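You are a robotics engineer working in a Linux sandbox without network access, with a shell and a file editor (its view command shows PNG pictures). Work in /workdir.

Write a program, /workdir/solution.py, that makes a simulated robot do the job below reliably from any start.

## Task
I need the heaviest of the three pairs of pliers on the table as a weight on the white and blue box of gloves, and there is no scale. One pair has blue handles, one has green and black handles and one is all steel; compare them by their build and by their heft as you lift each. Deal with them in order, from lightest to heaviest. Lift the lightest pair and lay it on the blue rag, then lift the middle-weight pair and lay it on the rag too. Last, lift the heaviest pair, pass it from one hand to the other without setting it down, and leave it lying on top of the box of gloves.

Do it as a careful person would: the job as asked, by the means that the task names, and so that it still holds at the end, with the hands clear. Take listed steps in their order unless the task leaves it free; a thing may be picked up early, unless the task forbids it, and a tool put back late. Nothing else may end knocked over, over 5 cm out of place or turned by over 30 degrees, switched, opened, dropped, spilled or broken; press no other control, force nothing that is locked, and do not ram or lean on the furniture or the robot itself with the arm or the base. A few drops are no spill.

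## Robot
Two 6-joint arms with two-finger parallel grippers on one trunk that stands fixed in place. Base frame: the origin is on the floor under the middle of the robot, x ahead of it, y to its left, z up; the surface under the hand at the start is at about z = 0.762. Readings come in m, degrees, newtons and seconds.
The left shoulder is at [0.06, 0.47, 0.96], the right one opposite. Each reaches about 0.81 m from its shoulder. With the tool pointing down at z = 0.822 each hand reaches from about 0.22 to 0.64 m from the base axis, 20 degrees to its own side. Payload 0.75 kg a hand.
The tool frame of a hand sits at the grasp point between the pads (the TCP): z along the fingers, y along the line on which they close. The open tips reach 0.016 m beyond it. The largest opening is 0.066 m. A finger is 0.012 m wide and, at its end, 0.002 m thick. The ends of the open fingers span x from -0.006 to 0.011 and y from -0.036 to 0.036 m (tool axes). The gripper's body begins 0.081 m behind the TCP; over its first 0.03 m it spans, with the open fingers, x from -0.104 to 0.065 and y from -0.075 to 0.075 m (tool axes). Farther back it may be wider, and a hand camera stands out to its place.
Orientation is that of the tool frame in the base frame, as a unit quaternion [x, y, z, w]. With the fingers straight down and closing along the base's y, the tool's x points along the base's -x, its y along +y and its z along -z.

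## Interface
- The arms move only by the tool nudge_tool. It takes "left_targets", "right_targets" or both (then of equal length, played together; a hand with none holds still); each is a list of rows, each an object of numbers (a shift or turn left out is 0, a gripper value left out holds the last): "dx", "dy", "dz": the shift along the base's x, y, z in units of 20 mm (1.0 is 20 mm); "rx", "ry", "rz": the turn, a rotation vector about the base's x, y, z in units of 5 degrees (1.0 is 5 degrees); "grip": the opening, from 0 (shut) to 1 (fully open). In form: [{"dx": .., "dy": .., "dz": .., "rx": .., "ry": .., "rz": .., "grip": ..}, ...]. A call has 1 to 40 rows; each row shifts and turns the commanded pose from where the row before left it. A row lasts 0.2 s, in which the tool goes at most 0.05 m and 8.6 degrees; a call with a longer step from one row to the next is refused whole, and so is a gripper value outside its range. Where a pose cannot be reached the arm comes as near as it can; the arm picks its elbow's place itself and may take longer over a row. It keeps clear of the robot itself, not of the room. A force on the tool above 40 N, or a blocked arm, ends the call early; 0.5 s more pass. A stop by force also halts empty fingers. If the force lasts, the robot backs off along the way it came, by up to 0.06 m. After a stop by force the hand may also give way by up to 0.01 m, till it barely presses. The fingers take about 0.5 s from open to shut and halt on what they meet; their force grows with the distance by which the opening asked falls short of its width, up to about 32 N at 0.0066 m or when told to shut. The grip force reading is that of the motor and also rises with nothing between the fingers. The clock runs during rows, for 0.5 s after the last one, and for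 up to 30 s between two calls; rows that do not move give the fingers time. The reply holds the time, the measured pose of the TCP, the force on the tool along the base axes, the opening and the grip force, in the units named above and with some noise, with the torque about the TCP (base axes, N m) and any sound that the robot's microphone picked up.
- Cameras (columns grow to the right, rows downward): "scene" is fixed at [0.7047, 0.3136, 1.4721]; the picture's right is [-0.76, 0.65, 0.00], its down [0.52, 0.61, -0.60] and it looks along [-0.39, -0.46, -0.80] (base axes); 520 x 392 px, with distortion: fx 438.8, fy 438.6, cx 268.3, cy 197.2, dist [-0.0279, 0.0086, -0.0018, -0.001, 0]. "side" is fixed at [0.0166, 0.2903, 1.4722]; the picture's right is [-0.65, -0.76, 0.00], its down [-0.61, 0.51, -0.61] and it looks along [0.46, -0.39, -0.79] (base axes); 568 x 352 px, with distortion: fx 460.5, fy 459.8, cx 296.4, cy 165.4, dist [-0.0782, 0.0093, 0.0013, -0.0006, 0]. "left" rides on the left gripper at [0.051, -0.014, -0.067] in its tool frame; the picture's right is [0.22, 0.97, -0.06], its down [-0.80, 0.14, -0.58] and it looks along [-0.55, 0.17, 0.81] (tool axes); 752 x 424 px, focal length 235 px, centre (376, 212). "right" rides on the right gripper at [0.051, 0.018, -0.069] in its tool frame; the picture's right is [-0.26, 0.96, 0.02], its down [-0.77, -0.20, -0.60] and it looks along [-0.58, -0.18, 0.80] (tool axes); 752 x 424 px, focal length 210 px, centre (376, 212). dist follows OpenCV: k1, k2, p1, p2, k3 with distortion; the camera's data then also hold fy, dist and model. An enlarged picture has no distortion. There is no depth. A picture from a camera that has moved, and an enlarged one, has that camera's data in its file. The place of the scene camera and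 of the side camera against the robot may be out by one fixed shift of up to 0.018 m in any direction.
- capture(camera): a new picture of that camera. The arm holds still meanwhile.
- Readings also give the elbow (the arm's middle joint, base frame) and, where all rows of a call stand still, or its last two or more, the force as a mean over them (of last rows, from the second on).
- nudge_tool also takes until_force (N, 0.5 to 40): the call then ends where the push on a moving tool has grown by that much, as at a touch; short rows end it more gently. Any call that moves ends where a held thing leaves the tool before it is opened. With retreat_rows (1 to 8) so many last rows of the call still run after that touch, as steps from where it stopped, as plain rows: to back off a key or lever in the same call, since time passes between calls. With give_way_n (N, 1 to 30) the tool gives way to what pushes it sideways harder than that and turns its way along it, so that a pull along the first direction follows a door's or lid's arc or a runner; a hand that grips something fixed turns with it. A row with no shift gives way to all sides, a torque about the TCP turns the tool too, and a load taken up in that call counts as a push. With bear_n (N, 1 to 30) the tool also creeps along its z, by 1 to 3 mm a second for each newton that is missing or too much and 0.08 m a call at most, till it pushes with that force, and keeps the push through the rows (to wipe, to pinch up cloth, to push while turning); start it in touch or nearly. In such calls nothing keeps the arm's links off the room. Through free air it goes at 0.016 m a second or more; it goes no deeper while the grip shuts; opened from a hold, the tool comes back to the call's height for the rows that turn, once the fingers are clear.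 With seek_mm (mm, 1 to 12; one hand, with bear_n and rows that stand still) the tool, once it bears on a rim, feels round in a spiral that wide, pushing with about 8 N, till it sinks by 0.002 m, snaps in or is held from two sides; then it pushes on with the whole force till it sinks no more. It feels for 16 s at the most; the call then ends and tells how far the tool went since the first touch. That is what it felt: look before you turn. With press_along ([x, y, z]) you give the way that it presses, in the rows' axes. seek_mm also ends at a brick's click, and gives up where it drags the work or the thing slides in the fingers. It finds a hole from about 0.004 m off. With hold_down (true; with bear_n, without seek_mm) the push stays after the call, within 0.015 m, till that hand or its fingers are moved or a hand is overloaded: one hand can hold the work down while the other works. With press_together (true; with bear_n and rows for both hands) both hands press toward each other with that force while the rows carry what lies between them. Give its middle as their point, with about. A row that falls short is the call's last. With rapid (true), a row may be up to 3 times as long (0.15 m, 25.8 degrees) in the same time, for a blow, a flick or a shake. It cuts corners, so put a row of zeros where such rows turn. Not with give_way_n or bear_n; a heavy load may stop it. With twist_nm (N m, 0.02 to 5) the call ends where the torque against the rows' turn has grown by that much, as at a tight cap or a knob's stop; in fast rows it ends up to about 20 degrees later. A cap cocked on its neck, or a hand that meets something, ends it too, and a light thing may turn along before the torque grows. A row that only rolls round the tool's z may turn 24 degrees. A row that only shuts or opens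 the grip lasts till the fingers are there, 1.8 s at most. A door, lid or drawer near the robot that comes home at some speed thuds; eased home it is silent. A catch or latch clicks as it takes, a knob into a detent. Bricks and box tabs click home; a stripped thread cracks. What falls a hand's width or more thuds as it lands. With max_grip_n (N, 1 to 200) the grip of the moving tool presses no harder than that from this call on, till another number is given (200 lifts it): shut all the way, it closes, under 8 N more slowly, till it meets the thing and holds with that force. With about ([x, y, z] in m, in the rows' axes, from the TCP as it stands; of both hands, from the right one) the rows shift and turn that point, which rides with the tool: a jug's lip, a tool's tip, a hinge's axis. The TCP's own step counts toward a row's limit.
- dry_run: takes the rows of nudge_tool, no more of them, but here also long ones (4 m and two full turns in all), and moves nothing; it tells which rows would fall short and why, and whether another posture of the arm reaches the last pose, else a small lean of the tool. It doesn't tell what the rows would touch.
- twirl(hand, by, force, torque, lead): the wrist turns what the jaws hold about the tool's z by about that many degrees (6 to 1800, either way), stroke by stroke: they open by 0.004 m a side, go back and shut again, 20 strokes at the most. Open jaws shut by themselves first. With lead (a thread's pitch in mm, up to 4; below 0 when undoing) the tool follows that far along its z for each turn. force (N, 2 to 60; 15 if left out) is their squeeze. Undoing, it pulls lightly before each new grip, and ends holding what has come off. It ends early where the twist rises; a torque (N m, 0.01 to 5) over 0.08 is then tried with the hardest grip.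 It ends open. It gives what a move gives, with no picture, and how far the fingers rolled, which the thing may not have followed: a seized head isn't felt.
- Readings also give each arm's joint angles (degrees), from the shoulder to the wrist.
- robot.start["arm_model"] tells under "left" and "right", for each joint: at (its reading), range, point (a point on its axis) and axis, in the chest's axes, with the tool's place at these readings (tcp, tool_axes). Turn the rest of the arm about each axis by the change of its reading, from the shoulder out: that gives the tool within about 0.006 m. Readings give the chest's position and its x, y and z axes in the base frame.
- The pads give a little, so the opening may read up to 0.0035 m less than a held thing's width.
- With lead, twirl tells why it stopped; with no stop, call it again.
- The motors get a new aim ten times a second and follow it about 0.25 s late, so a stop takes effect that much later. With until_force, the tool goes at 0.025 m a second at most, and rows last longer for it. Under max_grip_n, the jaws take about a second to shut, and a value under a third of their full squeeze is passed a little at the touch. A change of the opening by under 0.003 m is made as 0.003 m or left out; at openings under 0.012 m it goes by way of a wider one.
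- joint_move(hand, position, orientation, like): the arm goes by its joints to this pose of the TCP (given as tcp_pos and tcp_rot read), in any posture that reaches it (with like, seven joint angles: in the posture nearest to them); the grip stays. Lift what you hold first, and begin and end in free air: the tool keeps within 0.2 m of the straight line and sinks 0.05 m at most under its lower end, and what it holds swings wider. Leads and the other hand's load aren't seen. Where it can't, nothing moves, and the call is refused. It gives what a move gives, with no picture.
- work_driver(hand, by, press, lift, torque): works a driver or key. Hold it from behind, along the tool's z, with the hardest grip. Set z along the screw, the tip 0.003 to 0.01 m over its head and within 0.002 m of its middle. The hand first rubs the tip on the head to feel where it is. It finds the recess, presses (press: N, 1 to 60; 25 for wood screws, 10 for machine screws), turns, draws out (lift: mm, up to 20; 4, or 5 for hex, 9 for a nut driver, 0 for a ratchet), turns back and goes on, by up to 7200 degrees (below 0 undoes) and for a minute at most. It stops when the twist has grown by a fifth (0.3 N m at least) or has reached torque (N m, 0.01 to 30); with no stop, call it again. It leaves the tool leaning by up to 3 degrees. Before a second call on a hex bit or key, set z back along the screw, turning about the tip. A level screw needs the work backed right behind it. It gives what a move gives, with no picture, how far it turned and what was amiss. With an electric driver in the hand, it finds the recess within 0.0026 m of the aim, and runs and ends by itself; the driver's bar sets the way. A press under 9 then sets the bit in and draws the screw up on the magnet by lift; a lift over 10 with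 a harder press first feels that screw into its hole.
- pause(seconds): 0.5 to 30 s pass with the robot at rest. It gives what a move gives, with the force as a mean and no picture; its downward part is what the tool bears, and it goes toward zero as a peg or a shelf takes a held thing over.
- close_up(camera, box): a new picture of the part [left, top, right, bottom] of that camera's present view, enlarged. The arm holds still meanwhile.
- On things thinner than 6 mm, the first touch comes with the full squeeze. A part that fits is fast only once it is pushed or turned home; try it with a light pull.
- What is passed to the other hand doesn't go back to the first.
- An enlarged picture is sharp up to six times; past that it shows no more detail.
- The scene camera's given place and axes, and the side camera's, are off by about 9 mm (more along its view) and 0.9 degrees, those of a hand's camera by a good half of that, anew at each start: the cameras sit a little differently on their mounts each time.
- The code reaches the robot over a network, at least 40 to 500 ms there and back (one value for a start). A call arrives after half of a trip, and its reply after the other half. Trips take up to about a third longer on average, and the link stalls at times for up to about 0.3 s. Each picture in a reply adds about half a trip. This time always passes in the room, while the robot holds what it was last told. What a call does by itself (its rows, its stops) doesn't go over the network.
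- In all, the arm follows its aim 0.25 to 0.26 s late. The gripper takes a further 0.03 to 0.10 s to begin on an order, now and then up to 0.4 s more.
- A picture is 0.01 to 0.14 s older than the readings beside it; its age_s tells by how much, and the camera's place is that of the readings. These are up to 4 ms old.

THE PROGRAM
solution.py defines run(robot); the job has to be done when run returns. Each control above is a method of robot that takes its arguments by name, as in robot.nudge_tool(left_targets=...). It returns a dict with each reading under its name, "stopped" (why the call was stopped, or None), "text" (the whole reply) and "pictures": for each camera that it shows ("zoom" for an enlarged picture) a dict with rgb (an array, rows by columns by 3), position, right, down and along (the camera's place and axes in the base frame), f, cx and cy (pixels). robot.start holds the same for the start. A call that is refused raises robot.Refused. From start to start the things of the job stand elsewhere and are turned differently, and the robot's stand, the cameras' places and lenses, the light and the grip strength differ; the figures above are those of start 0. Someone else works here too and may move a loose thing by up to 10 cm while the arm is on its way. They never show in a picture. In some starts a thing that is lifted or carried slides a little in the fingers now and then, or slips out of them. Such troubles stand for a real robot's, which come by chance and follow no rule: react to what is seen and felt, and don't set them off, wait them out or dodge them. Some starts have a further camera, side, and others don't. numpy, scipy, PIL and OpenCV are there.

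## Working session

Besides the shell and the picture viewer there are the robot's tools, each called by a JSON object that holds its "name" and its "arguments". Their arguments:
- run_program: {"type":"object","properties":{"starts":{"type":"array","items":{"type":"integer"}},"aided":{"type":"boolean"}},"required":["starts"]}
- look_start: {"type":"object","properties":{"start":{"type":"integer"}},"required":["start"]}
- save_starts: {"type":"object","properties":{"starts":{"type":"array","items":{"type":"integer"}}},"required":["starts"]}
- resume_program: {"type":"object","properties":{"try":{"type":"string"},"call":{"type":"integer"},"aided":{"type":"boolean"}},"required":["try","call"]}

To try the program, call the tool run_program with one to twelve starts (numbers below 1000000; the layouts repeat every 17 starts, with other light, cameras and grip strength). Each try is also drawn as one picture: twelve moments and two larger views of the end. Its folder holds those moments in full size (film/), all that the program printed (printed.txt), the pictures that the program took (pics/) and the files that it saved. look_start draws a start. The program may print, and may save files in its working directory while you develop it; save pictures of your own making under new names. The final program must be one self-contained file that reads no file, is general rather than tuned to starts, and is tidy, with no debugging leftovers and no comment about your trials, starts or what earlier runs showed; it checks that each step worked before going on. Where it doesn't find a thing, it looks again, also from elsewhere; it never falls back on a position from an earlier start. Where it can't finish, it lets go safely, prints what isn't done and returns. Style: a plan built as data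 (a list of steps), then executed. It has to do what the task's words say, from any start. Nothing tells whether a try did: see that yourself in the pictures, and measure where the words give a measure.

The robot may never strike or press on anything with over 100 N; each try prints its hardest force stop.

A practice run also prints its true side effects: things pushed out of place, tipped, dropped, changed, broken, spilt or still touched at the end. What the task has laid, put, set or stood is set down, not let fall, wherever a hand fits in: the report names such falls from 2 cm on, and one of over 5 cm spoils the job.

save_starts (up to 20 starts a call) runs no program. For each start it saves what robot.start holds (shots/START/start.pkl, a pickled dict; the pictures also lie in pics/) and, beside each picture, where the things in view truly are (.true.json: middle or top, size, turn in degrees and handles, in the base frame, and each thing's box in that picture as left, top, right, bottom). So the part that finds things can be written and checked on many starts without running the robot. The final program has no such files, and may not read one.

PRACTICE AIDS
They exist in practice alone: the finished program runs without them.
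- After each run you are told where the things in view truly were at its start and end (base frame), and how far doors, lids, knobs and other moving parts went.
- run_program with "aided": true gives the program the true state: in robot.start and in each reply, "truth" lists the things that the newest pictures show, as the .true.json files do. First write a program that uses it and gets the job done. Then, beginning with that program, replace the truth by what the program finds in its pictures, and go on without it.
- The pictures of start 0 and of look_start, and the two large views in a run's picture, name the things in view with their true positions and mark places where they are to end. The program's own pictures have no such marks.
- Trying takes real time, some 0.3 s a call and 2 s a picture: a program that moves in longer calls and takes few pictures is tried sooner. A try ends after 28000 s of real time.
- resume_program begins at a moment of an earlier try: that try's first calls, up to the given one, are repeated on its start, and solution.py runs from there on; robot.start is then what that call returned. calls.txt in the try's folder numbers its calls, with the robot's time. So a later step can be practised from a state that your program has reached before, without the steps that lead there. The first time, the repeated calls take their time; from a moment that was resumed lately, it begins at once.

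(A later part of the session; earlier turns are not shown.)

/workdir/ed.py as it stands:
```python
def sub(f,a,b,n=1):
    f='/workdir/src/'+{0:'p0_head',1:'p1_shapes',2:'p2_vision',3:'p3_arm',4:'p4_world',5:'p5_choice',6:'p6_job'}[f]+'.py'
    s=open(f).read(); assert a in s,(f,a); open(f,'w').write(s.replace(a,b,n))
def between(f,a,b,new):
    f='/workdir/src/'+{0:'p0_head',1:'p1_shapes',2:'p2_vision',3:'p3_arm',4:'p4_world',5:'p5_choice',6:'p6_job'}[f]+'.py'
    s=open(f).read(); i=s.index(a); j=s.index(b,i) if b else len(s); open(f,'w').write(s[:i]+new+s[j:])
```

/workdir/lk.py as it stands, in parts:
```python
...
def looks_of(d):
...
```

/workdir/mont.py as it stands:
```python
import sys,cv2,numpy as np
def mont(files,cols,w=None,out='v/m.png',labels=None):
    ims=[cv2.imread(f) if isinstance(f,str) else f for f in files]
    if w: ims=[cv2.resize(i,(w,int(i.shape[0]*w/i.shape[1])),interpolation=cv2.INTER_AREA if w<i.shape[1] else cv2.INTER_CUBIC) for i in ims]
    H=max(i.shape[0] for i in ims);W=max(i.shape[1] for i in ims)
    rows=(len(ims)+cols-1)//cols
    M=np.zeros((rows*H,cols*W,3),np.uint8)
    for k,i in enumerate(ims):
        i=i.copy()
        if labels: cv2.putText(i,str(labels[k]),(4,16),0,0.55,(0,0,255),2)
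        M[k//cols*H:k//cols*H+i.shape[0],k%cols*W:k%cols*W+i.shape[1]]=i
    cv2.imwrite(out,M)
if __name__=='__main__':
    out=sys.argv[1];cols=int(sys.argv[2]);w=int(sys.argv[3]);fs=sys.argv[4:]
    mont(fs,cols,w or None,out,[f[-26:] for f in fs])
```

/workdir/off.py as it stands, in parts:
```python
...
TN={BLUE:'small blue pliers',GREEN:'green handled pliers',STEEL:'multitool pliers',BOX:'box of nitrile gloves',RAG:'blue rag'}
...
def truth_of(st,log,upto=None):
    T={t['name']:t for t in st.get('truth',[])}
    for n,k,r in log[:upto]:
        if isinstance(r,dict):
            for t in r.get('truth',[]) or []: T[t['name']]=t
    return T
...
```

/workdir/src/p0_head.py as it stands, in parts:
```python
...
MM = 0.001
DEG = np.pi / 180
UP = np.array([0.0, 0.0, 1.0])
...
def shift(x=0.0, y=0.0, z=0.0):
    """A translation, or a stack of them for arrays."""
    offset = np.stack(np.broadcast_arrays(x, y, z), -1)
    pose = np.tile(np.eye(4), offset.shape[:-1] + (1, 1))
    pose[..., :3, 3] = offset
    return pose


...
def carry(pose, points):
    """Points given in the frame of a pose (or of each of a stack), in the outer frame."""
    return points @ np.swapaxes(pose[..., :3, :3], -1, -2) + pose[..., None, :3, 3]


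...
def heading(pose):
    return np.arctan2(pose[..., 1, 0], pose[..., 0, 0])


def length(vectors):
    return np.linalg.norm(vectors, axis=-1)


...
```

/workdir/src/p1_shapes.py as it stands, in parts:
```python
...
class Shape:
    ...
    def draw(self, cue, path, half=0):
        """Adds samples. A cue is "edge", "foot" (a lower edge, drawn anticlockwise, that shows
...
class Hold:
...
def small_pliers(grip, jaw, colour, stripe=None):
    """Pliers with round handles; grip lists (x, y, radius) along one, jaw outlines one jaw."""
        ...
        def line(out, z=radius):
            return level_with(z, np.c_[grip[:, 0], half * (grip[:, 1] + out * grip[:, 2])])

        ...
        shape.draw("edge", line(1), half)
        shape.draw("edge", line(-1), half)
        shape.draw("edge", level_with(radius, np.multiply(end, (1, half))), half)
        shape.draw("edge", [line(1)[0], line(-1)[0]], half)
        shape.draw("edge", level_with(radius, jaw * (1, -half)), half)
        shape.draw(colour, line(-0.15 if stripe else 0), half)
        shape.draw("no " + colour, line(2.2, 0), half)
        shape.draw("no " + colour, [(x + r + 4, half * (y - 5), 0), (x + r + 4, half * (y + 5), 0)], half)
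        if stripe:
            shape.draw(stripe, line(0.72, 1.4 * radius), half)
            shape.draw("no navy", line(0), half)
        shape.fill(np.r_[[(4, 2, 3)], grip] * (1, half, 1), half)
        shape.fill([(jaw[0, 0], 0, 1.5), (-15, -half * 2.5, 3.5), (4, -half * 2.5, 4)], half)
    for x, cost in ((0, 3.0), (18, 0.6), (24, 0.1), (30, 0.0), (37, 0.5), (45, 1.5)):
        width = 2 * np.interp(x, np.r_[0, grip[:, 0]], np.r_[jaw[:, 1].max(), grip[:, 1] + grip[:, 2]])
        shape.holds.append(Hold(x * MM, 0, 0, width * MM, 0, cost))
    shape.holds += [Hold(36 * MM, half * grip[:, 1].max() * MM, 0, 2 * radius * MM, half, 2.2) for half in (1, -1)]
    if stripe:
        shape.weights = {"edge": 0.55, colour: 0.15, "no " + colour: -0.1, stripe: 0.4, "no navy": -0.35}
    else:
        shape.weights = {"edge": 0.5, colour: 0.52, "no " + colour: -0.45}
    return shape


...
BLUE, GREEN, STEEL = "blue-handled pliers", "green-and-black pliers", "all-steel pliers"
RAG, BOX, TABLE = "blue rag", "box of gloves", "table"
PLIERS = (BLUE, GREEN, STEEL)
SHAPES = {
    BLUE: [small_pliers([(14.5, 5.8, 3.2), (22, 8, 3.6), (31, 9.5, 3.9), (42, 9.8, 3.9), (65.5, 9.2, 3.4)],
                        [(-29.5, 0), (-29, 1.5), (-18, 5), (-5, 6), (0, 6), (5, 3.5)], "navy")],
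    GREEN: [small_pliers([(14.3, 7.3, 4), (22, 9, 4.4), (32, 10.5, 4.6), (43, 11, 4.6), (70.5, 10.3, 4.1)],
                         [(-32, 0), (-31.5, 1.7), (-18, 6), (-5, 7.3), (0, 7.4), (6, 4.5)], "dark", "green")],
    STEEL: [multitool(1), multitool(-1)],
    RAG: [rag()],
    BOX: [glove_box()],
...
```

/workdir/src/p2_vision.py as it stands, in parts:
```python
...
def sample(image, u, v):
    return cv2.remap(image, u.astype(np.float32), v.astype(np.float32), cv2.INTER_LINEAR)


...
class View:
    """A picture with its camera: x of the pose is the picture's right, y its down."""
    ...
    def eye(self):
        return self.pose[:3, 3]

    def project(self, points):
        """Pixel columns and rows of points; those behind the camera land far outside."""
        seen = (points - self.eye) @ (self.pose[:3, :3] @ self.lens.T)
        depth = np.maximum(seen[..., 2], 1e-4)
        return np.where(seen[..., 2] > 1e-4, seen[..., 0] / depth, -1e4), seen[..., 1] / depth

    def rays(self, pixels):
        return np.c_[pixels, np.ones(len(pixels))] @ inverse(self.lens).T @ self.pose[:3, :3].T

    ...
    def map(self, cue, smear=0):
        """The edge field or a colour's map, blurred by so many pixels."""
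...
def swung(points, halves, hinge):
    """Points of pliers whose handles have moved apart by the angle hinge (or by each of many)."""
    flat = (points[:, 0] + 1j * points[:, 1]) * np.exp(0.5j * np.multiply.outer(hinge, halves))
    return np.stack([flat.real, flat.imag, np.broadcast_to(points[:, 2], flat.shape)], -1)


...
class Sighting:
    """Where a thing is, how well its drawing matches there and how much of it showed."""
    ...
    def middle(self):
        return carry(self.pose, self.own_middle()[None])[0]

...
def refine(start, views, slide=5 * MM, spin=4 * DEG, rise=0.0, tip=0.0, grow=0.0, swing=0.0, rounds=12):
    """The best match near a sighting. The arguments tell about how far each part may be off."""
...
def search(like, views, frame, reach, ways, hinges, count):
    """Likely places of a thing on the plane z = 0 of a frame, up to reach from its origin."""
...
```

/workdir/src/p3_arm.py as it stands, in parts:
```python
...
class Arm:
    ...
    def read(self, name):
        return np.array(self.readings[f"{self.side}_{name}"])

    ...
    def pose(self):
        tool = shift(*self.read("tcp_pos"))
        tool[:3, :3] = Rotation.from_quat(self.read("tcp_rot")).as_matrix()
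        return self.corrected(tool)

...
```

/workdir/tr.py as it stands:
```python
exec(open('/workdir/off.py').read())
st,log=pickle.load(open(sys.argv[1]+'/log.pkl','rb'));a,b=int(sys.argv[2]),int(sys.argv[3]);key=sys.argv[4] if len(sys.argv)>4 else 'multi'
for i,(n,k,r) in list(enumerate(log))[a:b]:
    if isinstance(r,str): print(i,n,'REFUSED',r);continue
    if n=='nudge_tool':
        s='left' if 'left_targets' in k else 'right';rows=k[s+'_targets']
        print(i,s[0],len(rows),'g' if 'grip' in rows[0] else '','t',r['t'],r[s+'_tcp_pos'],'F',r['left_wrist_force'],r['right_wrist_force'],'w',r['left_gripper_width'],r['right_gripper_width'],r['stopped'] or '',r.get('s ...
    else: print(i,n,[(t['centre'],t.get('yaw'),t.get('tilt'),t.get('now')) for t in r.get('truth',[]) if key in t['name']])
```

View /workdir/runs/011_start19/film.png

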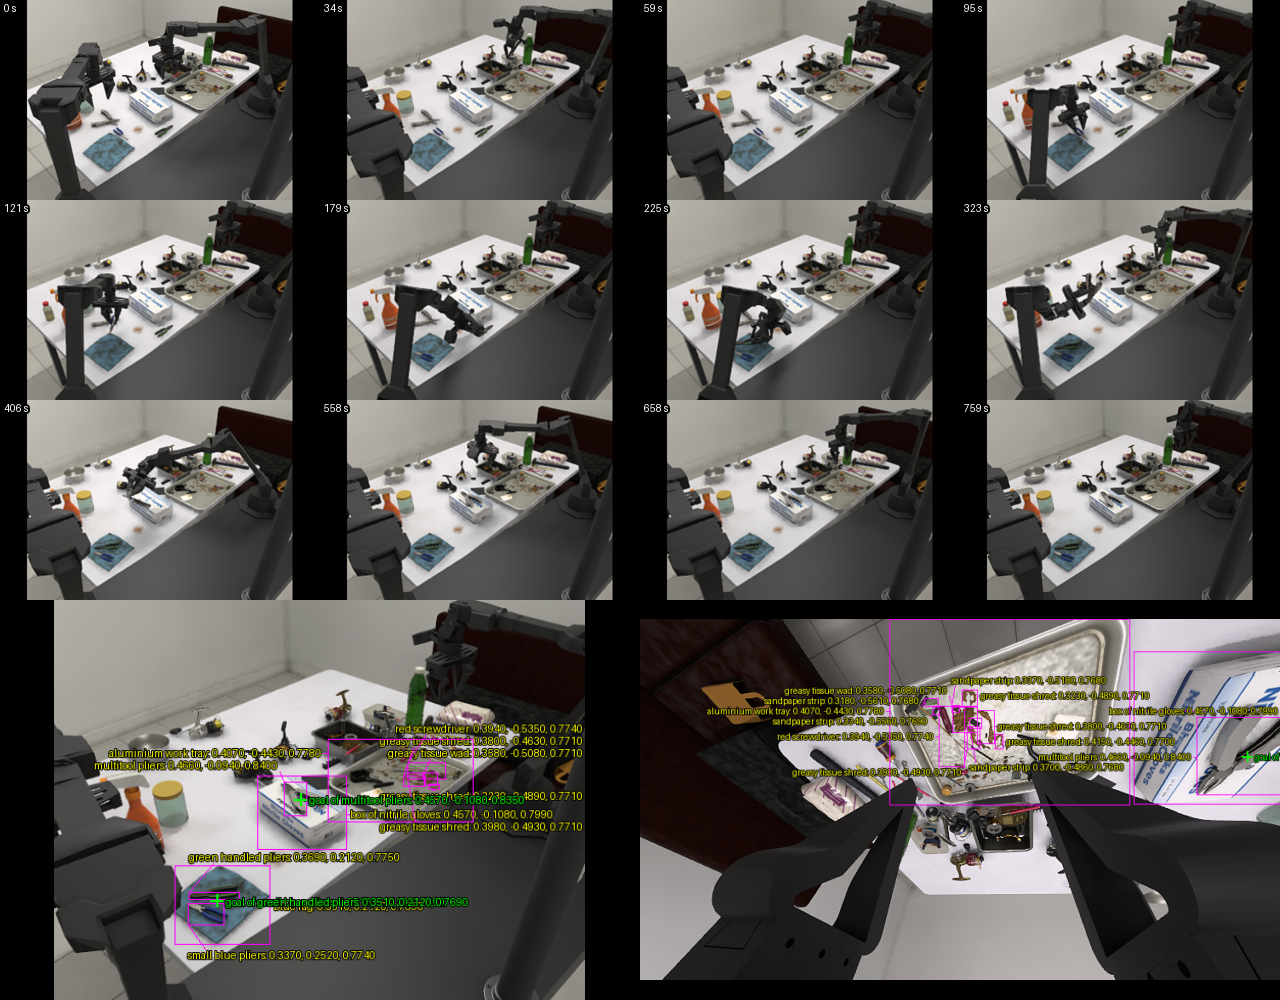

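```bash
cd /workdir && python3 lk.py runs/011_start19 "[188,193,210,228,249,257]"; python3 tr.py runs/011_start19 182 251 "multitool handle" | grep capt | cut -c1-100; grep -v 'cands\|settle\|heft\|error' runs/011_start24/dev.txt | grep steel | head -12 | cut -c1-170;  grep -v 'cands\|settle\|heft\|error' runs/011_start23/dev.txt | sed -n '/^\[116\]/,/^\[148\]/p' | cut -c1-170;  python3 tr.py runs/011_start23 114 124 "green" | cut -c1-250
```

```text
182 capture [([0.543, 0.093, 0.867], None, None, 1.5)]
188 capture [([0.378, 0.034, 0.99], None, None, 27.8)]
193 capture [([0.378, 0.034, 0.99], None, None, 27.6)]
196 capture [([0.378, 0.034, 0.99], None, None, 27.5)]
203 capture [([0.379, 0.047, 1.031], None, None, -0.0)]
208 capture [([0.378, 0.048, 1.032], None, None, -0.0)]
210 capture [([0.378, 0.048, 1.032], None, None, -0.0)]
228 capture [([0.452, -0.111, 0.924], None, None, 40.8)]
230 capture [([0.452, -0.113, 0.925], None, None, 40.8)]
233 capture [([0.468, -0.112, 0.876], None, None, 40.8)]
249 capture [([0.471, -0.118, 0.84], None, None, 37.8)]
[32]    note all-steel pliers [ 0.2908 -0.0207  0.759 ] 72 size 0.946 hinge -41 m 0.69 sh 1.00
[32] From lightest to heaviest by build: blue-handled pliers, green-and-black pliers, all-steel pliers
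[138]    take all-steel pliers 4.73 ('left', 'at 38,-17 lean -22 cant 0 half -1 spare 24 camx -0.9')
[147]    look ('all-steel pliers', 1) None
[147] While trying to lift the heaviest pliers: the all-steel pliers no longer lay in the same place.
[163]    note all-steel pliers [0.631  0.1033 0.759 ] 91 size 1.004 hinge 0 m 1.16 sh 0.93
[163]    take all-steel pliers 6.32 ('left', 'at 26,26 lean 22 cant 18 half 1 spare 24 camx 0.7')
[176]    look ('all-steel pliers', 0) (array([-1.4, 12.9,  3.7,  0. ,  0. ,  1.6]), 'hinge -3 m 0.99 sh 1.00')
[178]    look ('all-steel pliers', 0) (array([-2.4, -1.3, -0.2,  0. ,  0. , -0.9]), 'hinge 0 m 1.07 sh 0.92')
[178]    note all-steel pliers [0.6313 0.1033 0.759 ] 92 size 1.004 hinge 0 m 1.07 sh 0.92
[200] Heft of the all-steel pliers: about 4.7 N.
[201]    look ('all-steel pliers', 0) (array([ 0.8, -0.2, -4.2,  3. ,  5.5,  1.8]), 'hinge 0 m 1.05 sh 0.56')
[116] Heft of the green-and-black pliers: about 2.3 N.
[116] Done: lift the middle-weight pliers.
[117] While trying to lay the middle-weight pliers on the rag: the pliers slipped out of the left hand.
[120]    note all-steel pliers [0.633  0.1267 0.7735] -160 size 0.976 hinge 0 m 1.15 sh 1.00
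[120]    note green-and-black pliers [0.4231 0.0215 0.7735] 11 size 1.036 hinge 0 m 0.69 sh 1.00
[120]    take green-and-black pliers 2.43 ('left', 'at 26,-0 lean -12 cant 0 half 0 spare 24 camx 1.0')
[125]    look ('green-and-black pliers', 0) (array([ 5.4,  5.9, -2.3,  0. ,  0. ,  1.6]), 'hinge 0 m 0.83 sh 0.93')
[127]    look ('green-and-black pliers', 0) (array([-0.2, -1.2,  1.4,  0. ,  0. ,  0.1]), 'hinge 0 m 0.74 sh 0.99')
[127]    note green-and-black pliers [0.4233 0.0207 0.7735] 13 size 1.036 hinge 0 m 0.74 sh 0.99
[136]    feel [14.1 10.   6.7  3.6  2.5  2.6  2.6] [ 0.6  0.5 -2.6  0.1  0.1 -0.3] [-16.2  18.6  11.8]
[138]    clasp 0.0273 0.0285 28.8
[144]    look ('green-and-black pliers', 0) (array([-1.6, -0.8, -0.4,  4.9, -1.9, -0. ]), 'hinge 0 m 0.67 sh 0.85')
[146]    look ('blue rag', 0) (array([-5.7, -2.7, 10.3,  0. ,  0. ,  1.7]), 'hinge 0 m 1.09 sh 0.23')
[150]    look ('blue rag', 0) (array([ 2.2, -1.5,  1.7,  0. ,  0. ,  0.3]), 'hinge 0 m 1.15 sh 0.30')
[150]    note blue rag [0.4563 0.2223 0.7735] 6 size 0.976 hinge 0 m 1.15 sh 0.30
[162]    feel [15.2 11.4  8.3  5.5  1.5 -0.6 -2.1 -2.4 -4.7 -5.4 -5.4 -5.5] [ 0.7 -0.4  5.5 -0.1 -0.2 -0.1] [-13.5   9.6   1.6]
[163]    note green-and-black pliers [0.4804 0.2107 0.7732] 90 size 1.036 hinge 0 m 0.67 sh 0.85
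[167]    look ('blue rag', 0) (array([-0.7,  1.7,  0.6,  0. ,  0. ,  0.3]), 'hinge 0 m 0.96 sh 0.53')
[167]    note blue rag [0.4563 0.2223 0.7735] 6 size 0.976 hinge 0 m 0.96 sh 0.53
[167]    look ('green-and-black pliers', 0) None
[169]    note blue-handled pliers [0.4116 0.2475 0.7735] -71 size 0.971 hinge 0 m 0.85 sh 1.00
[169]    viewpoint left 1.485570368362908
[172]    note green-and-black pliers [0.4772 0.2083 0.7735] 89 size 0.974 hinge 3 m 0.71 sh 1.00
[172]    rests green-and-black pliers [22.4116  9.6904  4.4821]
[172] Done: lay the middle-weight pliers on the rag.
[172]    take all-steel pliers 2.66 ('left', 'at 19,-20 lean -30 cant 0 half -1 spare 24 camx -0.7')
[180]    look ('all-steel pliers', 0) (array([ -2.3,  -2.8, -10.1,   0. ,   0. ,  -0. ]), 'hinge 0 m 1.13 sh 0.99')
[183]    look ('all-steel pliers', 0) (array([-1. , -0.1,  0.5,  0. ,  0. ,  0.3]), 'hinge 0 m 1.17 sh 0.99')
[183]    note all-steel pliers [0.633  0.1268 0.7735] -160 size 0.976 hinge 0 m 1.17 sh 0.99
[194]    feel [18.1 15.2 14.2 12.4  8.7  3.8 -0.4 -1.6 -1.8 -1.8] [-0.5  1.1  1.8 -0.1  0.4  0.3] [-18.4  13.7   6.2]
[196]    clasp 0.0142 0.0146 29.1
[203] Heft of the all-steel pliers: about 2.3 N.
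[203] Done: lift the heaviest pliers.
[204]    look ('all-steel pliers', 0) (array([-0.8,  1.2,  1.6, -0.3, -0.2, -2.6]), 'hinge 0 m 1.23 sh 0.84')
[204]    meeting 1.82 (array([ 0.423 , -0.004 ,  0.9586]), array([-0.0715, -0.9329, -0.353 ]), 'at 24,-24 lean -12 cant 0 half -1 spare 20 camx -0.7')
[207]    look ('all-steel pliers', 0) (array([ 0.2,  0.1, -0.4,  1.3, -0.8,  0.1]), 'hinge 0 m 1.06 sh 0.84')
[211]    look ('all-steel pliers', 1) (array([-1.5, -7.2, -4. ,  1. , -2. , -0.4]), 'hinge 0 m 0.83 sh 1.00')
[213]    look ('all-steel pliers', 1) (array([-0.8, -0.5,  2.9,  1.6,  2.7, -0.7]), 'hinge 0 m 0.90 sh 0.99')
[217]    clasp 0.0142 0.0132 28.9
[219] Done: pass the heaviest pliers to the other hand.
[227]    look ('all-steel pliers', 1) None
[229]    look ('box of gloves', 0) (array([-3.2,  1.4, -1.6,  0. ,  0. ,  0.4]), 'hinge 0 m 1.07 sh 0.43')
[231]    look ('box of gloves', 0) (array([ 2.8,  0.1,  2.2,  0. ,  0. , -0.1]), 'hinge 0 m 1.21 sh 0.51')
[231]    note box of gloves [ 0.5132 -0.1299  0.7735] 169 size 0.977 hinge 0 m 1.21 sh 0.51
[239]    feel [12.6  8.4  7.7  3.4  2.2  1.   0.9  0.7] [-1.1  0.2 -0.7 -0.2  0.3  0.1] [-11.   -9.5  11. ]
[240]    note all-steel pliers [ 0.4792 -0.1239  0.84  ] -12 size 0.976 hinge 0 m 0.90 sh 0.99
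[245]    look ('box of gloves', 0) (array([-0. ,  0.5,  2. ,  0. ,  0. , -0. ]), 'hinge 0 m 1.08 sh 0.76')
[245]    note box of gloves [ 0.5132 -0.1299  0.7735] 169 size 0.977 hinge 0 m 1.08 sh 0.76
[245]    look ('all-steel pliers', 1) (array([  6.3, -19.2,  -6.8,  -0. ,   0. , -23.1]), 'hinge -40 m 0.93 sh 0.92')
[245]    note all-steel pliers [ 0.4803 -0.1242  0.8332] -35 size 0.976 hinge -40 m 0.93 sh 0.92
[245]    rests all-steel pliers [-6.0963 15.3829 67.6691]
[245] Done: lay the heaviest pliers on the box of gloves.
[249]    note blue-handled pliers [0.4144 0.2532 0.7735] -71 size 0.984 hinge 0 m 1.03 sh 1.00
[249]    note green-and-black pliers [0.4813 0.2117 0.7735] 90 size 1.028 hinge 0 m 0.72 sh 1.00
[249]    note blue rag [0.4562 0.2227 0.7735] 2 size 0.996 hinge 0 m 1.04 sh 1.00
[250]    note box of gloves [ 0.5153 -0.132   0.7735] 168 size 1.007 hinge 0 m 1.27 sh 1.00
[251]    note all-steel pliers [ 0.4935 -0.2361  0.7735] 149 size 0.979 hinge 0 m 0.66 sh 1.00
[251]    rests blue-handled pliers [-34.2612  11.0746   3.8394]
[251]    rests green-and-black pliers [25.908  15.6547  4.7284]
[251]    rests all-steel pliers [30.6392 90.6845  7.8354]
[251]    take all-steel pliers 2.25 ('right', 'at 19,19 lean -12 cant 0 half 1 spare 24 camx -0.7')
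[256]    look ('all-steel pliers', 0) None
[256] While trying to take the hands clear and check the result: the all-steel pliers no longer lay in the same place.
[262]    note blue-handled pliers [0.4144 0.2529 0.7735] -71 size 0.984 hinge 0 m 1.03 sh 1.00
[262]    note green-and-black pliers [0.4812 0.2112 0.7735] 89 size 1.028 hinge 0 m 0.71 sh 1.00
[262]    note blue rag [0.4558 0.2227 0.7735] 1 size 0.997 hinge 0 m 1.04 sh 1.00
[263]    note box of gloves [ 0.5151 -0.1318  0.7735] 168 size 1.006 hinge 0 m 1.30 sh 0.99
[264]    note all-steel pliers [ 0.478  -0.1224  0.8399] -34 size 0.988 hinge -41 m 0.95 sh 1.00
[264]    rests blue-handled pliers [-33.9785  10.367    3.8376]
[264]    rests green-and-black pliers [26.0365 15.5326  4.7283]
[264]    rests all-steel pliers [-2.0754 12.5153 74.2886]
[264] Done: take the hands clear and check the result.
[264] real s 537 cpu 67
114 l 5  t 170.9 [0.438, 0.0248, 0.8779] F [-0.8, 1.4, -10.3] [9.5, 1.8, 1.7] w 0.0087 0.0661  
115 l 5  t 172.5 [0.4313, 0.033, 0.8657] F [6.0, -7.3, 3.7] [8.5, 2.5, 1.5] w 0.0087 0.0661  
116 l 16  t 175.9 [0.4626, 0.1139, 0.8615] F [0.5, -1.1, 0.8] [4.0, 0.5, 4.8] w 0.0 0.0661 stopped in row 11 (left hand): the held thing left the tool; the commanded pose is now the measured one 
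117 l 1  t 176.6 [0.4626, 0.1139, 0.8615] F [1.2, 0.5, 1.4] [4.7, 0.5, 5.6] w 0.0 0.0661  
118 r 1  t 177.4 [0.3032, -0.4533, 1.0569] F [1.4, -0.7, -0.7] [6.2, 0.6, 5.7] w 0.0 0.0661  
119 close_up [([0.451, 0.026, 0.768], 13.0, 179, None), ([0.462, 0.017, 0.768], None, None, 0.1)]
120 l 2 g t 183.6 [0.4626, 0.1139, 0.8615] F [1.5, -1.1, 0.0] [5.1, 0.7, 5.3] w 0.0658 0.0661  
121 l 16  t 187.3 [0.4336, 0.0272, 0.8594] F [-18.0, 25.2, -2.0] [5.2, 0.4, 5.2] w 0.0658 0.0661  
122 l 2  t 188.3 [0.4302, 0.0189, 0.8543] F [-9.9, 15.1, 0.5] [5.0, 0.9, 5.3] w 0.0658 0.0661  
123 l 1  t 189.1 [0.4291, 0.0185, 0.8539] F [-19.3, 26.8, -1.9] [6.1, 1.3, 6.1] w 0.0658 0.0661  
```

View /workdir/v/m.png

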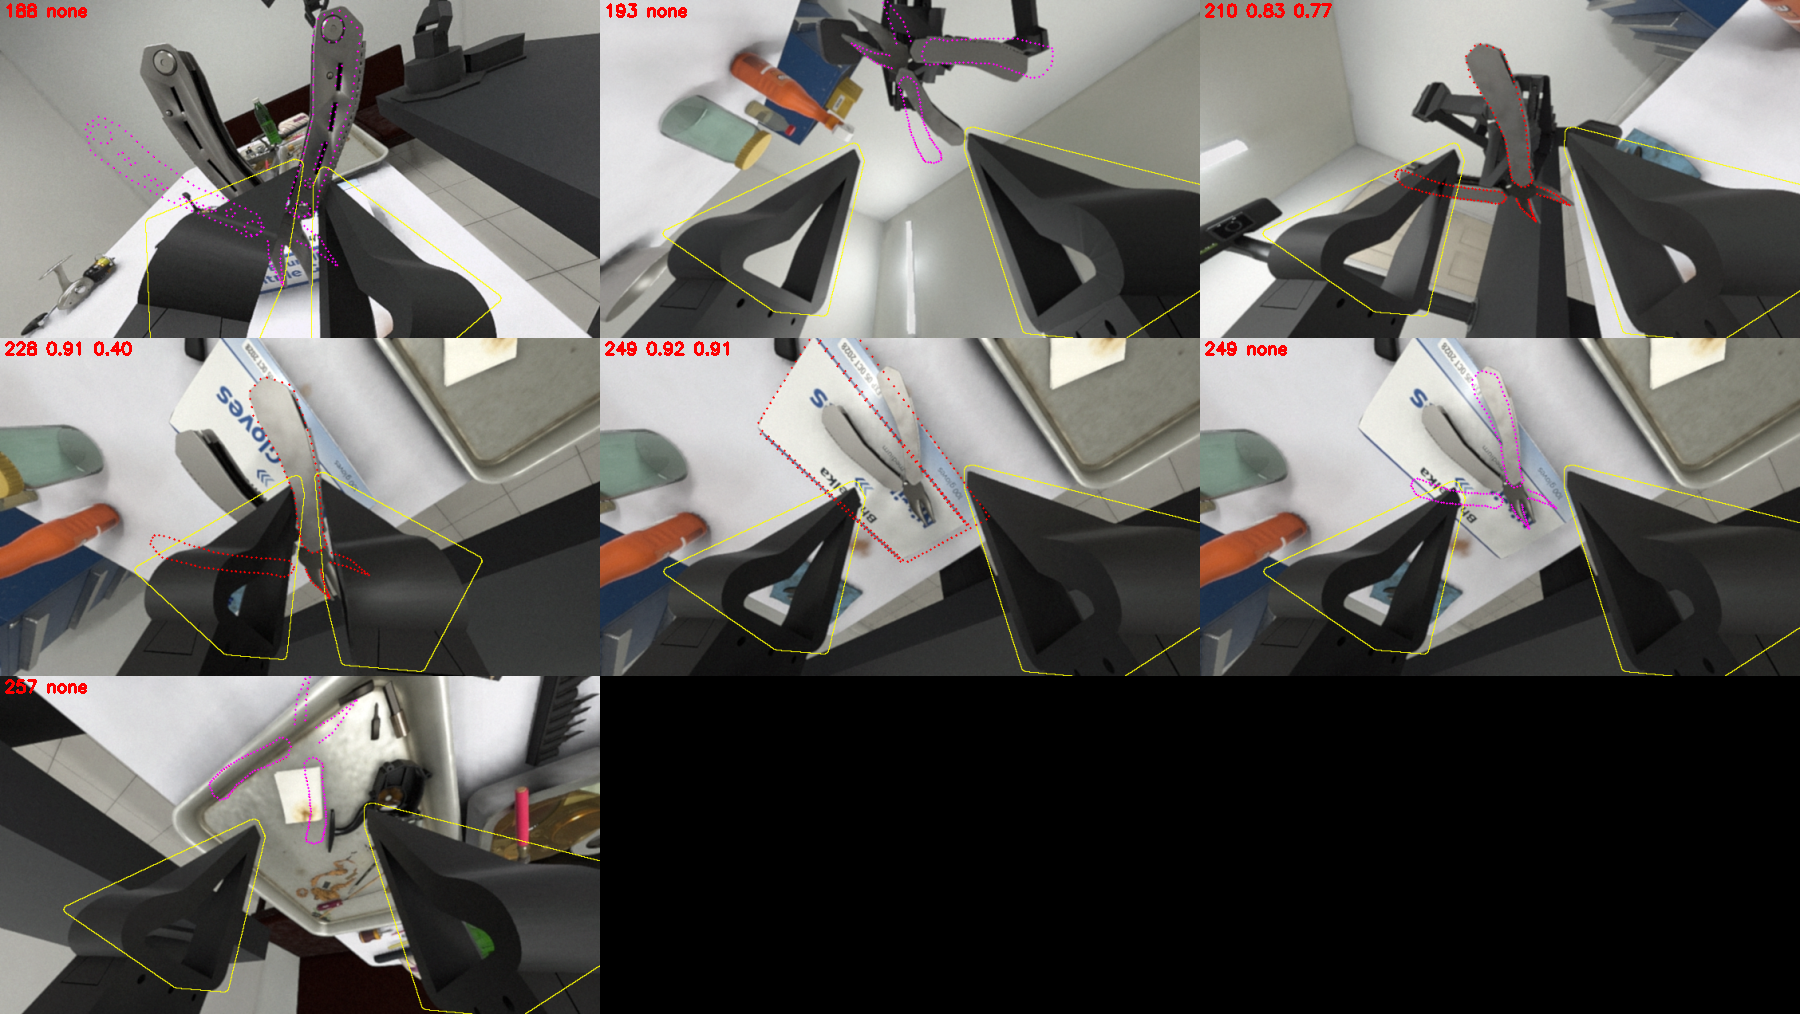

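```bash
cd /workdir && cat > t13.py <<'E'
exec(open('/workdir/lk.py').read().split("if __name__")[0])
ims=[];labs=[]
st,log,L=looks_of('runs/011_start23')
for i,v,like,seen,hand,n in L:
    if n==GREEN and i in (96,97,98,126,166): ims.append(draw(v,[seen or like],1,crop=400));labs.append(str(i))
for d,cs in (('runs/011_start23',(119,250)),('runs/011_start19',(313,325)),('runs/011_start24',(31,))):
    st,log=pickle.load(open(d+'/log.pkl','rb'))
    for c in cs:
        p=list(log[c][2]['pictures'].values())[0];ims.append(cv2.resize(p['rgb'][...,::-1],(400,400)));labs.append(f'{c} {p["rgb"].shape}')
mont(ims,4,None,'v/m.png',labs)
import collections
C=collections.Counter()
for f in glob.glob('shots/*/pics/*.true.json'):
    for t in json.load(open(f))['things']:
        if t['name'] in TN.values(): C[t['name'],t.get('tilt')]+=1
print(C)
E
python3 t13.py
```

```text
Counter({('small blue pliers', 1): 148, ('blue rag', None): 148, ('green handled pliers', 1): 148, ('multitool pliers', 0): 148, ('box of nitrile gloves', 0): 148})
```

View /workdir/v/m.png

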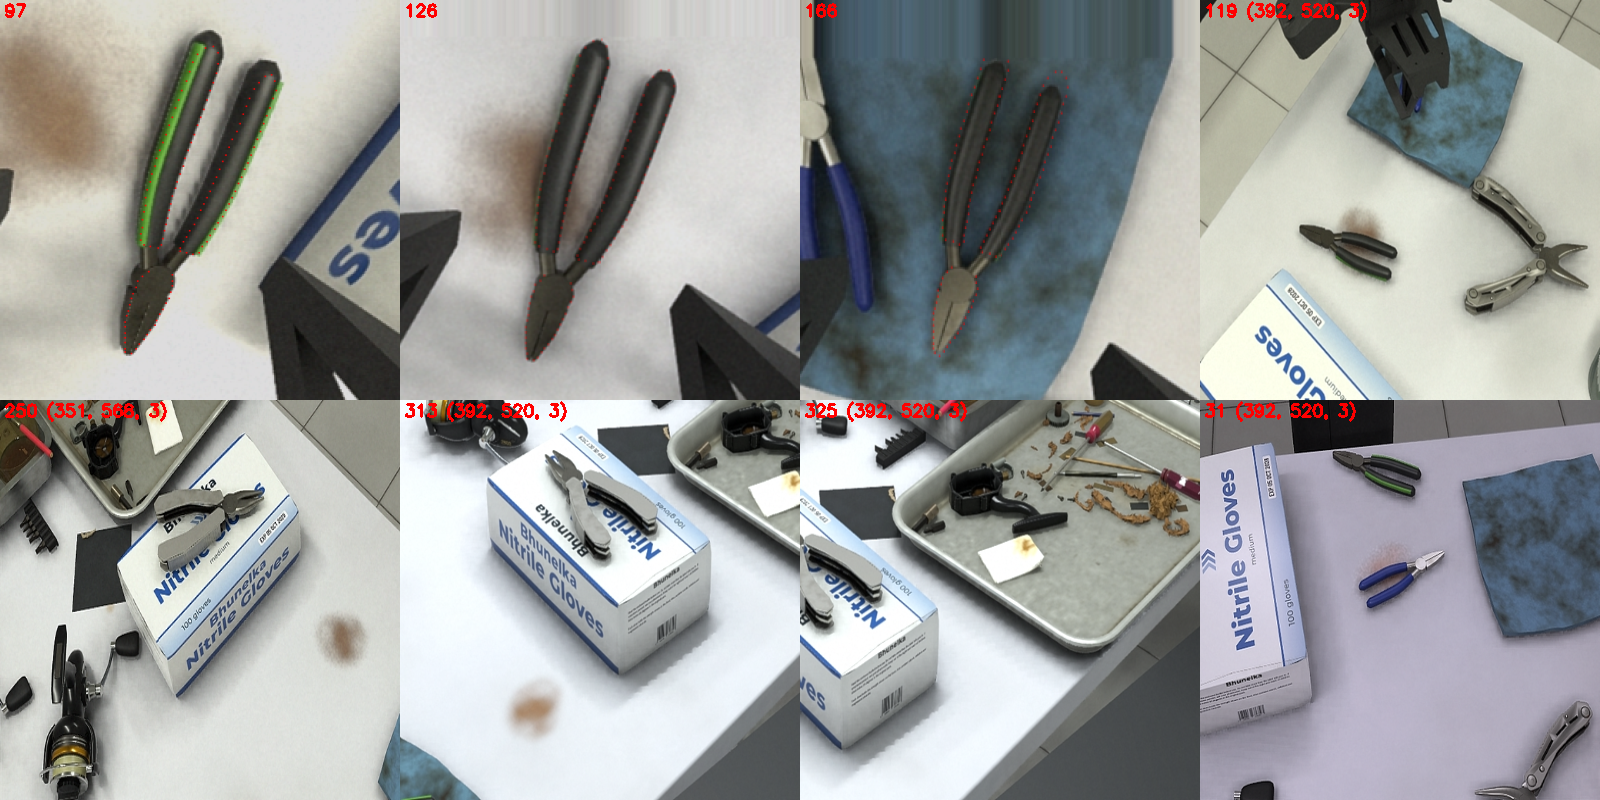

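```bash
cd /workdir && python3 - <<'E'
from ed import *
sub(1,'''    GREEN: [small_pliers([(14.3, 7.3, 4), (22, 9, 4.4), (32, 10.5, 4.6), (43, 11, 4.6), (70.5, 10.3, 4.1)],
                         [(-32, 0), (-31.5, 1.7), (-18, 6), (-5, 7.3), (0, 7.4), (6, 4.5)], "dark", "green")],
''','''    GREEN: [small_pliers([(14.3, 7.3, 4), (22, 9, 4.4), (32, 10.5, 4.6), (43, 11, 4.6), (70.5, 10.3, 4.1)],
                         [(-32, 0), (-31.5, 1.7), (-18, 6), (-5, 7.3), (0, 7.4), (6, 4.5)], "dark", stripe)
            for stripe in ("green", None)],
''')
sub(1,'''            shape.draw(stripe, line(0.72, 1.4 * radius), half)
            shape.draw("no navy", line(0), half)
''','''            shape.draw(stripe, line(0.72, 1.4 * radius), half)
        if colour == "dark":
            shape.draw("no blue", line(0), half)
''')
between(1,'''    if stripe:
        shape.weights''','    return shape','''    if stripe:
        shape.weights = {"edge": 0.55, colour: 0.15, "no " + colour: -0.1, stripe: 0.4, "no blue": -0.35}
    elif colour == "dark":
        shape.weights = {"edge": 0.75, colour: 0.25, "no " + colour: -0.15, "no blue": -0.5}
    else:
        shape.weights = {"edge": 0.5, colour: 0.52, "no " + colour: -0.45}
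''')
E
cat > t14.py <<'E'
exec(open('/workdir/off.py').read())
out=[]
for d in sorted(glob.glob('runs/01[01]_*')):
    st,log=pickle.load(open(d+'/log.pkl','rb'));last=None;cnt=0
    for i,(n,k,r) in enumerate(log):
        if n!='close_up' or k==last: continue
        last=k;cnt+=1
        if cnt>12: break
        T=truth_of(st,log,i+1);v=View(r['pictures']['zoom']);z=T[TN[BOX]]['foot_top_z'][0]
        ray=v.rays(np.array([v.clear.shape[::-1]])/2)[0];c=v.eye+ray*(z-v.eye[2])/ray[2]
        for name in PLIERS:
            t=T[TN[name]];lim=SHAPES[name][0].hinge
            for centre,reach in ((c,.25),(np.r_[T[TN[BOX]]['centre'][:2],z+.066],.13))[:1+(name==STEEL)]:
                for f,shape in enumerate(SHAPES[name]):
                    for g in search(Sighting(shape,shift()),[v],shift(*centre),reach,np.arange(0,360,8)*DEG,lim.sum()*np.linspace(0,1,5 if name==STEEL else 2),3):
                        s=refine(g,[v],grow=.025,swing=3*DEG)
                        ok=length((s.middle-t['centre'])[:2])<.045 and abs(s.middle[2]-t['centre'][2])<.03 and abs((heading(s.pose)/DEG-t['yaw']+180)%360-180)<32
                        out.append((d,i,name,f,s.pose,s.size,s.hinge,s.match,s.shown,ok,int(t['tilt']>90)))
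    print(d,len(out),flush=True)
pickle.dump(out,open('v/far.pkl','wb'))
E
time python3 t14.py
```

```text
runs/010_start17 63
runs/010_start18 126
runs/010_start19 315
runs/010_start27 399
runs/011_start19 651
runs/011_start20 777
runs/011_start21 882
runs/011_start23 1134
runs/011_start24 1302
runs/011_start27 1407
real	5m21.254s
user	5m21.272s
sys	0m0.403s
```

```bash
cd /workdir && cat > t15.py <<'E'
exec(open('/workdir/off.py').read())
import collections
F=pickle.load(open('v/far.pkl','rb'));logs={}
def feats(s,v):
    sh=s.shape;P=carry(s.pose,swung(sh.points,sh.halves,s.hinge)*s.size);Tg=swung(sh.tangents,sh.halves,s.hinge)@s.pose[:3,:3].T
    e=sh.cues=='edge';P,Tg=P[e],Tg[e]
    def val(P):
        u,w=v.project(P[None]);du,dv=np.subtract(v.project((P+Tg*MM)[None]),(u,w));f=sample(v.map('edge'),u,w)
        return ((f[...,0]*(du*du-dv*dv)+f[...,1]*2*du*dv)/(du*du+dv*dv+1e-9))[0]
    x=val(P);N=np.cross(Tg,UP);side=(val(P+N*.004)+val(P-N*.004))/2
    jaw=sh.points[e,0]<0
    return x.mean(),x[jaw].mean(),side.mean(),(x>.3).mean()
G=collections.defaultdict(list)
for r in F:
    if r[8]>.7: G[r[:3]].append(r)
rows=collections.defaultdict(list)
for (d,i,name),rs in G.items():
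    if d not in logs: logs={d:pickle.load(open(d+'/log.pkl','rb'))[1]}
    v=View(logs[d][i][2]['pictures']['zoom'])
    for f in range(len(SHAPES[name])):
        for lab,sel in (('true',[r for r in rs if r[9] and r[3]==f and (r[10]==f or name==BLUE)]),('false',[r for r in rs if not r[9] and r[3]==f]),('face',[r for r in rs if r[9] and r[3]==f and r[10]!=f])):
            if sel:
                r=max(sel,key=lambda r:r[7]);rows[name,f,lab].append((r[7],*feats(Sighting(SHAPES[name][f],*r[4:7]),v)))
for k in sorted(rows):
    a=np.array(rows[k]);a=a[np.argsort(a[:,0])]
    print(k,len(a),'m',np.percentile(a[:,0],[0,10,50,90,100]),'| mean of','low5' if k[2]=='true' else 'top5',(a[:5] if k[2]=='true' else a[-5:]).mean(0))
print(np.array(rows[STEEL,1,'true']))
E
python3 t15.py
```

```text
('all-steel pliers', 0, 'face') 7 m [0.53 0.55 0.57 0.74 0.76] | mean of top5 [0.65 0.49 0.54 0.23 0.55]
('all-steel pliers', 0, 'false') 66 m [0.36 0.42 0.54 0.71 1.12] | mean of top5 [0.84 0.57 0.63 0.38 0.67]
('all-steel pliers', 0, 'true') 22 m [0.53 0.78 1.1  1.16 1.21] | mean of low5 [0.72 0.54 0.42 0.31 0.61]
('all-steel pliers', 1, 'face') 19 m [0.61 0.69 0.85 0.96 0.98] | mean of top5 [0.95 0.82 0.8  0.39 0.81]
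('all-steel pliers', 1, 'false') 67 m [0.31 0.38 0.51 0.74 1.  ] | mean of top5 [0.93 0.79 0.71 0.23 0.73]
('all-steel pliers', 1, 'true') 7 m [0.49 0.72 0.95 1.02 1.04] | mean of low5 [0.85 0.79 0.79 0.22 0.78]
('blue-handled pliers', 0, 'false') 65 m [0.24 0.46 0.8  0.84 1.04] | mean of top5 [0.96 0.83 0.55 0.36 0.75]
('blue-handled pliers', 0, 'true') 48 m [0.37 0.8  1.03 1.09 1.15] | mean of low5 [0.62 0.65 0.79 0.26 0.69]
('green-and-black pliers', 0, 'face') 5 m [0.58 0.58 0.7  0.75 0.77] | mean of top5 [0.67 0.96 0.93 0.27 0.86]
('green-and-black pliers', 0, 'false') 65 m [0.33 0.4  0.67 0.86 1.13] | mean of top5 [1.06 0.97 0.54 0.42 0.82]
('green-and-black pliers', 0, 'true') 25 m [0.47 0.99 1.05 1.12 1.15] | mean of low5 [0.78 0.82 1.01 0.39 0.79]
('green-and-black pliers', 1, 'face') 25 m [0.82 0.85 1.   1.07 1.11] | mean of top5 [1.08 1.07 0.92 0.36 0.88]
('green-and-black pliers', 1, 'false') 66 m [0.47 0.56 0.67 0.86 1.12] | mean of top5 [1.03 1.06 0.84 0.41 0.87]
('green-and-black pliers', 1, 'true') 5 m [0.77 0.79 0.98 0.99 0.99] | mean of low5 [0.91 1.03 0.79 0.26 0.87]
[[0.98 0.92 0.89 0.2  0.88]
 [0.49 0.48 0.57 0.27 0.58]
 [1.02 0.93 1.01 0.17 0.86]
 [1.04 0.92 0.9  0.13 0.82]
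 [0.93 0.89 0.75 0.22 0.87]
 [0.95 0.9  0.77 0.22 0.88]
 [0.87 0.77 0.99 0.2  0.71]]
```

```bash
cd /workdir && cat > t16.py <<'E'
exec(open('/workdir/off.py').read())
F=pickle.load(open('v/far.pkl','rb'));logs={};ims=[];labs=[];best={}
for r in F:
    d,i,name,f=r[:4]
    if d not in logs: logs[d]=pickle.load(open(d+'/log.pkl','rb'))
    T=truth_of(*logs[d],i+1);s=Sighting(SHAPES[name][f],*r[4:9])
    if r[8]>.7 and (length((s.middle-T[TN[name]]['centre'])[:2])>.11):
        best.setdefault((name,f),[]).append((r[7],d,i,s))
for k,v in best.items():
    v.sort(key=lambda x:-x[0]);print(k,np.array([x[0] for x in v[:14]]))
    for m,d,i,s in v[:12:2] if k[0]!=BLUE else []:
        ims.append(draw(View(logs[d][1][i][2]['pictures']['zoom']),[s],2,crop=220));labs.append('%d %.2f %.2f'%(k[1],m,s.shown))
mont(ims,6,None,'v/m.png',labs)
E
python3 t16.py
```

```text
('blue-handled pliers', 0) [0.64 0.62 0.61 0.6  0.59 0.58 0.58 0.58 0.58 0.57 0.57 0.57 0.57 0.56]
('green-and-black pliers', 0) [0.64 0.63 0.63 0.59 0.58 0.58 0.58 0.58 0.58 0.58 0.58 0.57 0.57 0.57]
('green-and-black pliers', 1) [0.91 0.9  0.9  0.84 0.83 0.83 0.83 0.83 0.82 0.82 0.81 0.81 0.81 0.81]
('all-steel pliers', 0) [0.85 0.82 0.81 0.75 0.74 0.73 0.71 0.71 0.71 0.7  0.7  0.7  0.7  0.69]
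('all-steel pliers', 1) [0.98 0.89 0.77 0.76 0.72 0.71 0.69 0.68 0.68 0.68 0.68 0.67 0.67 0.67]
```

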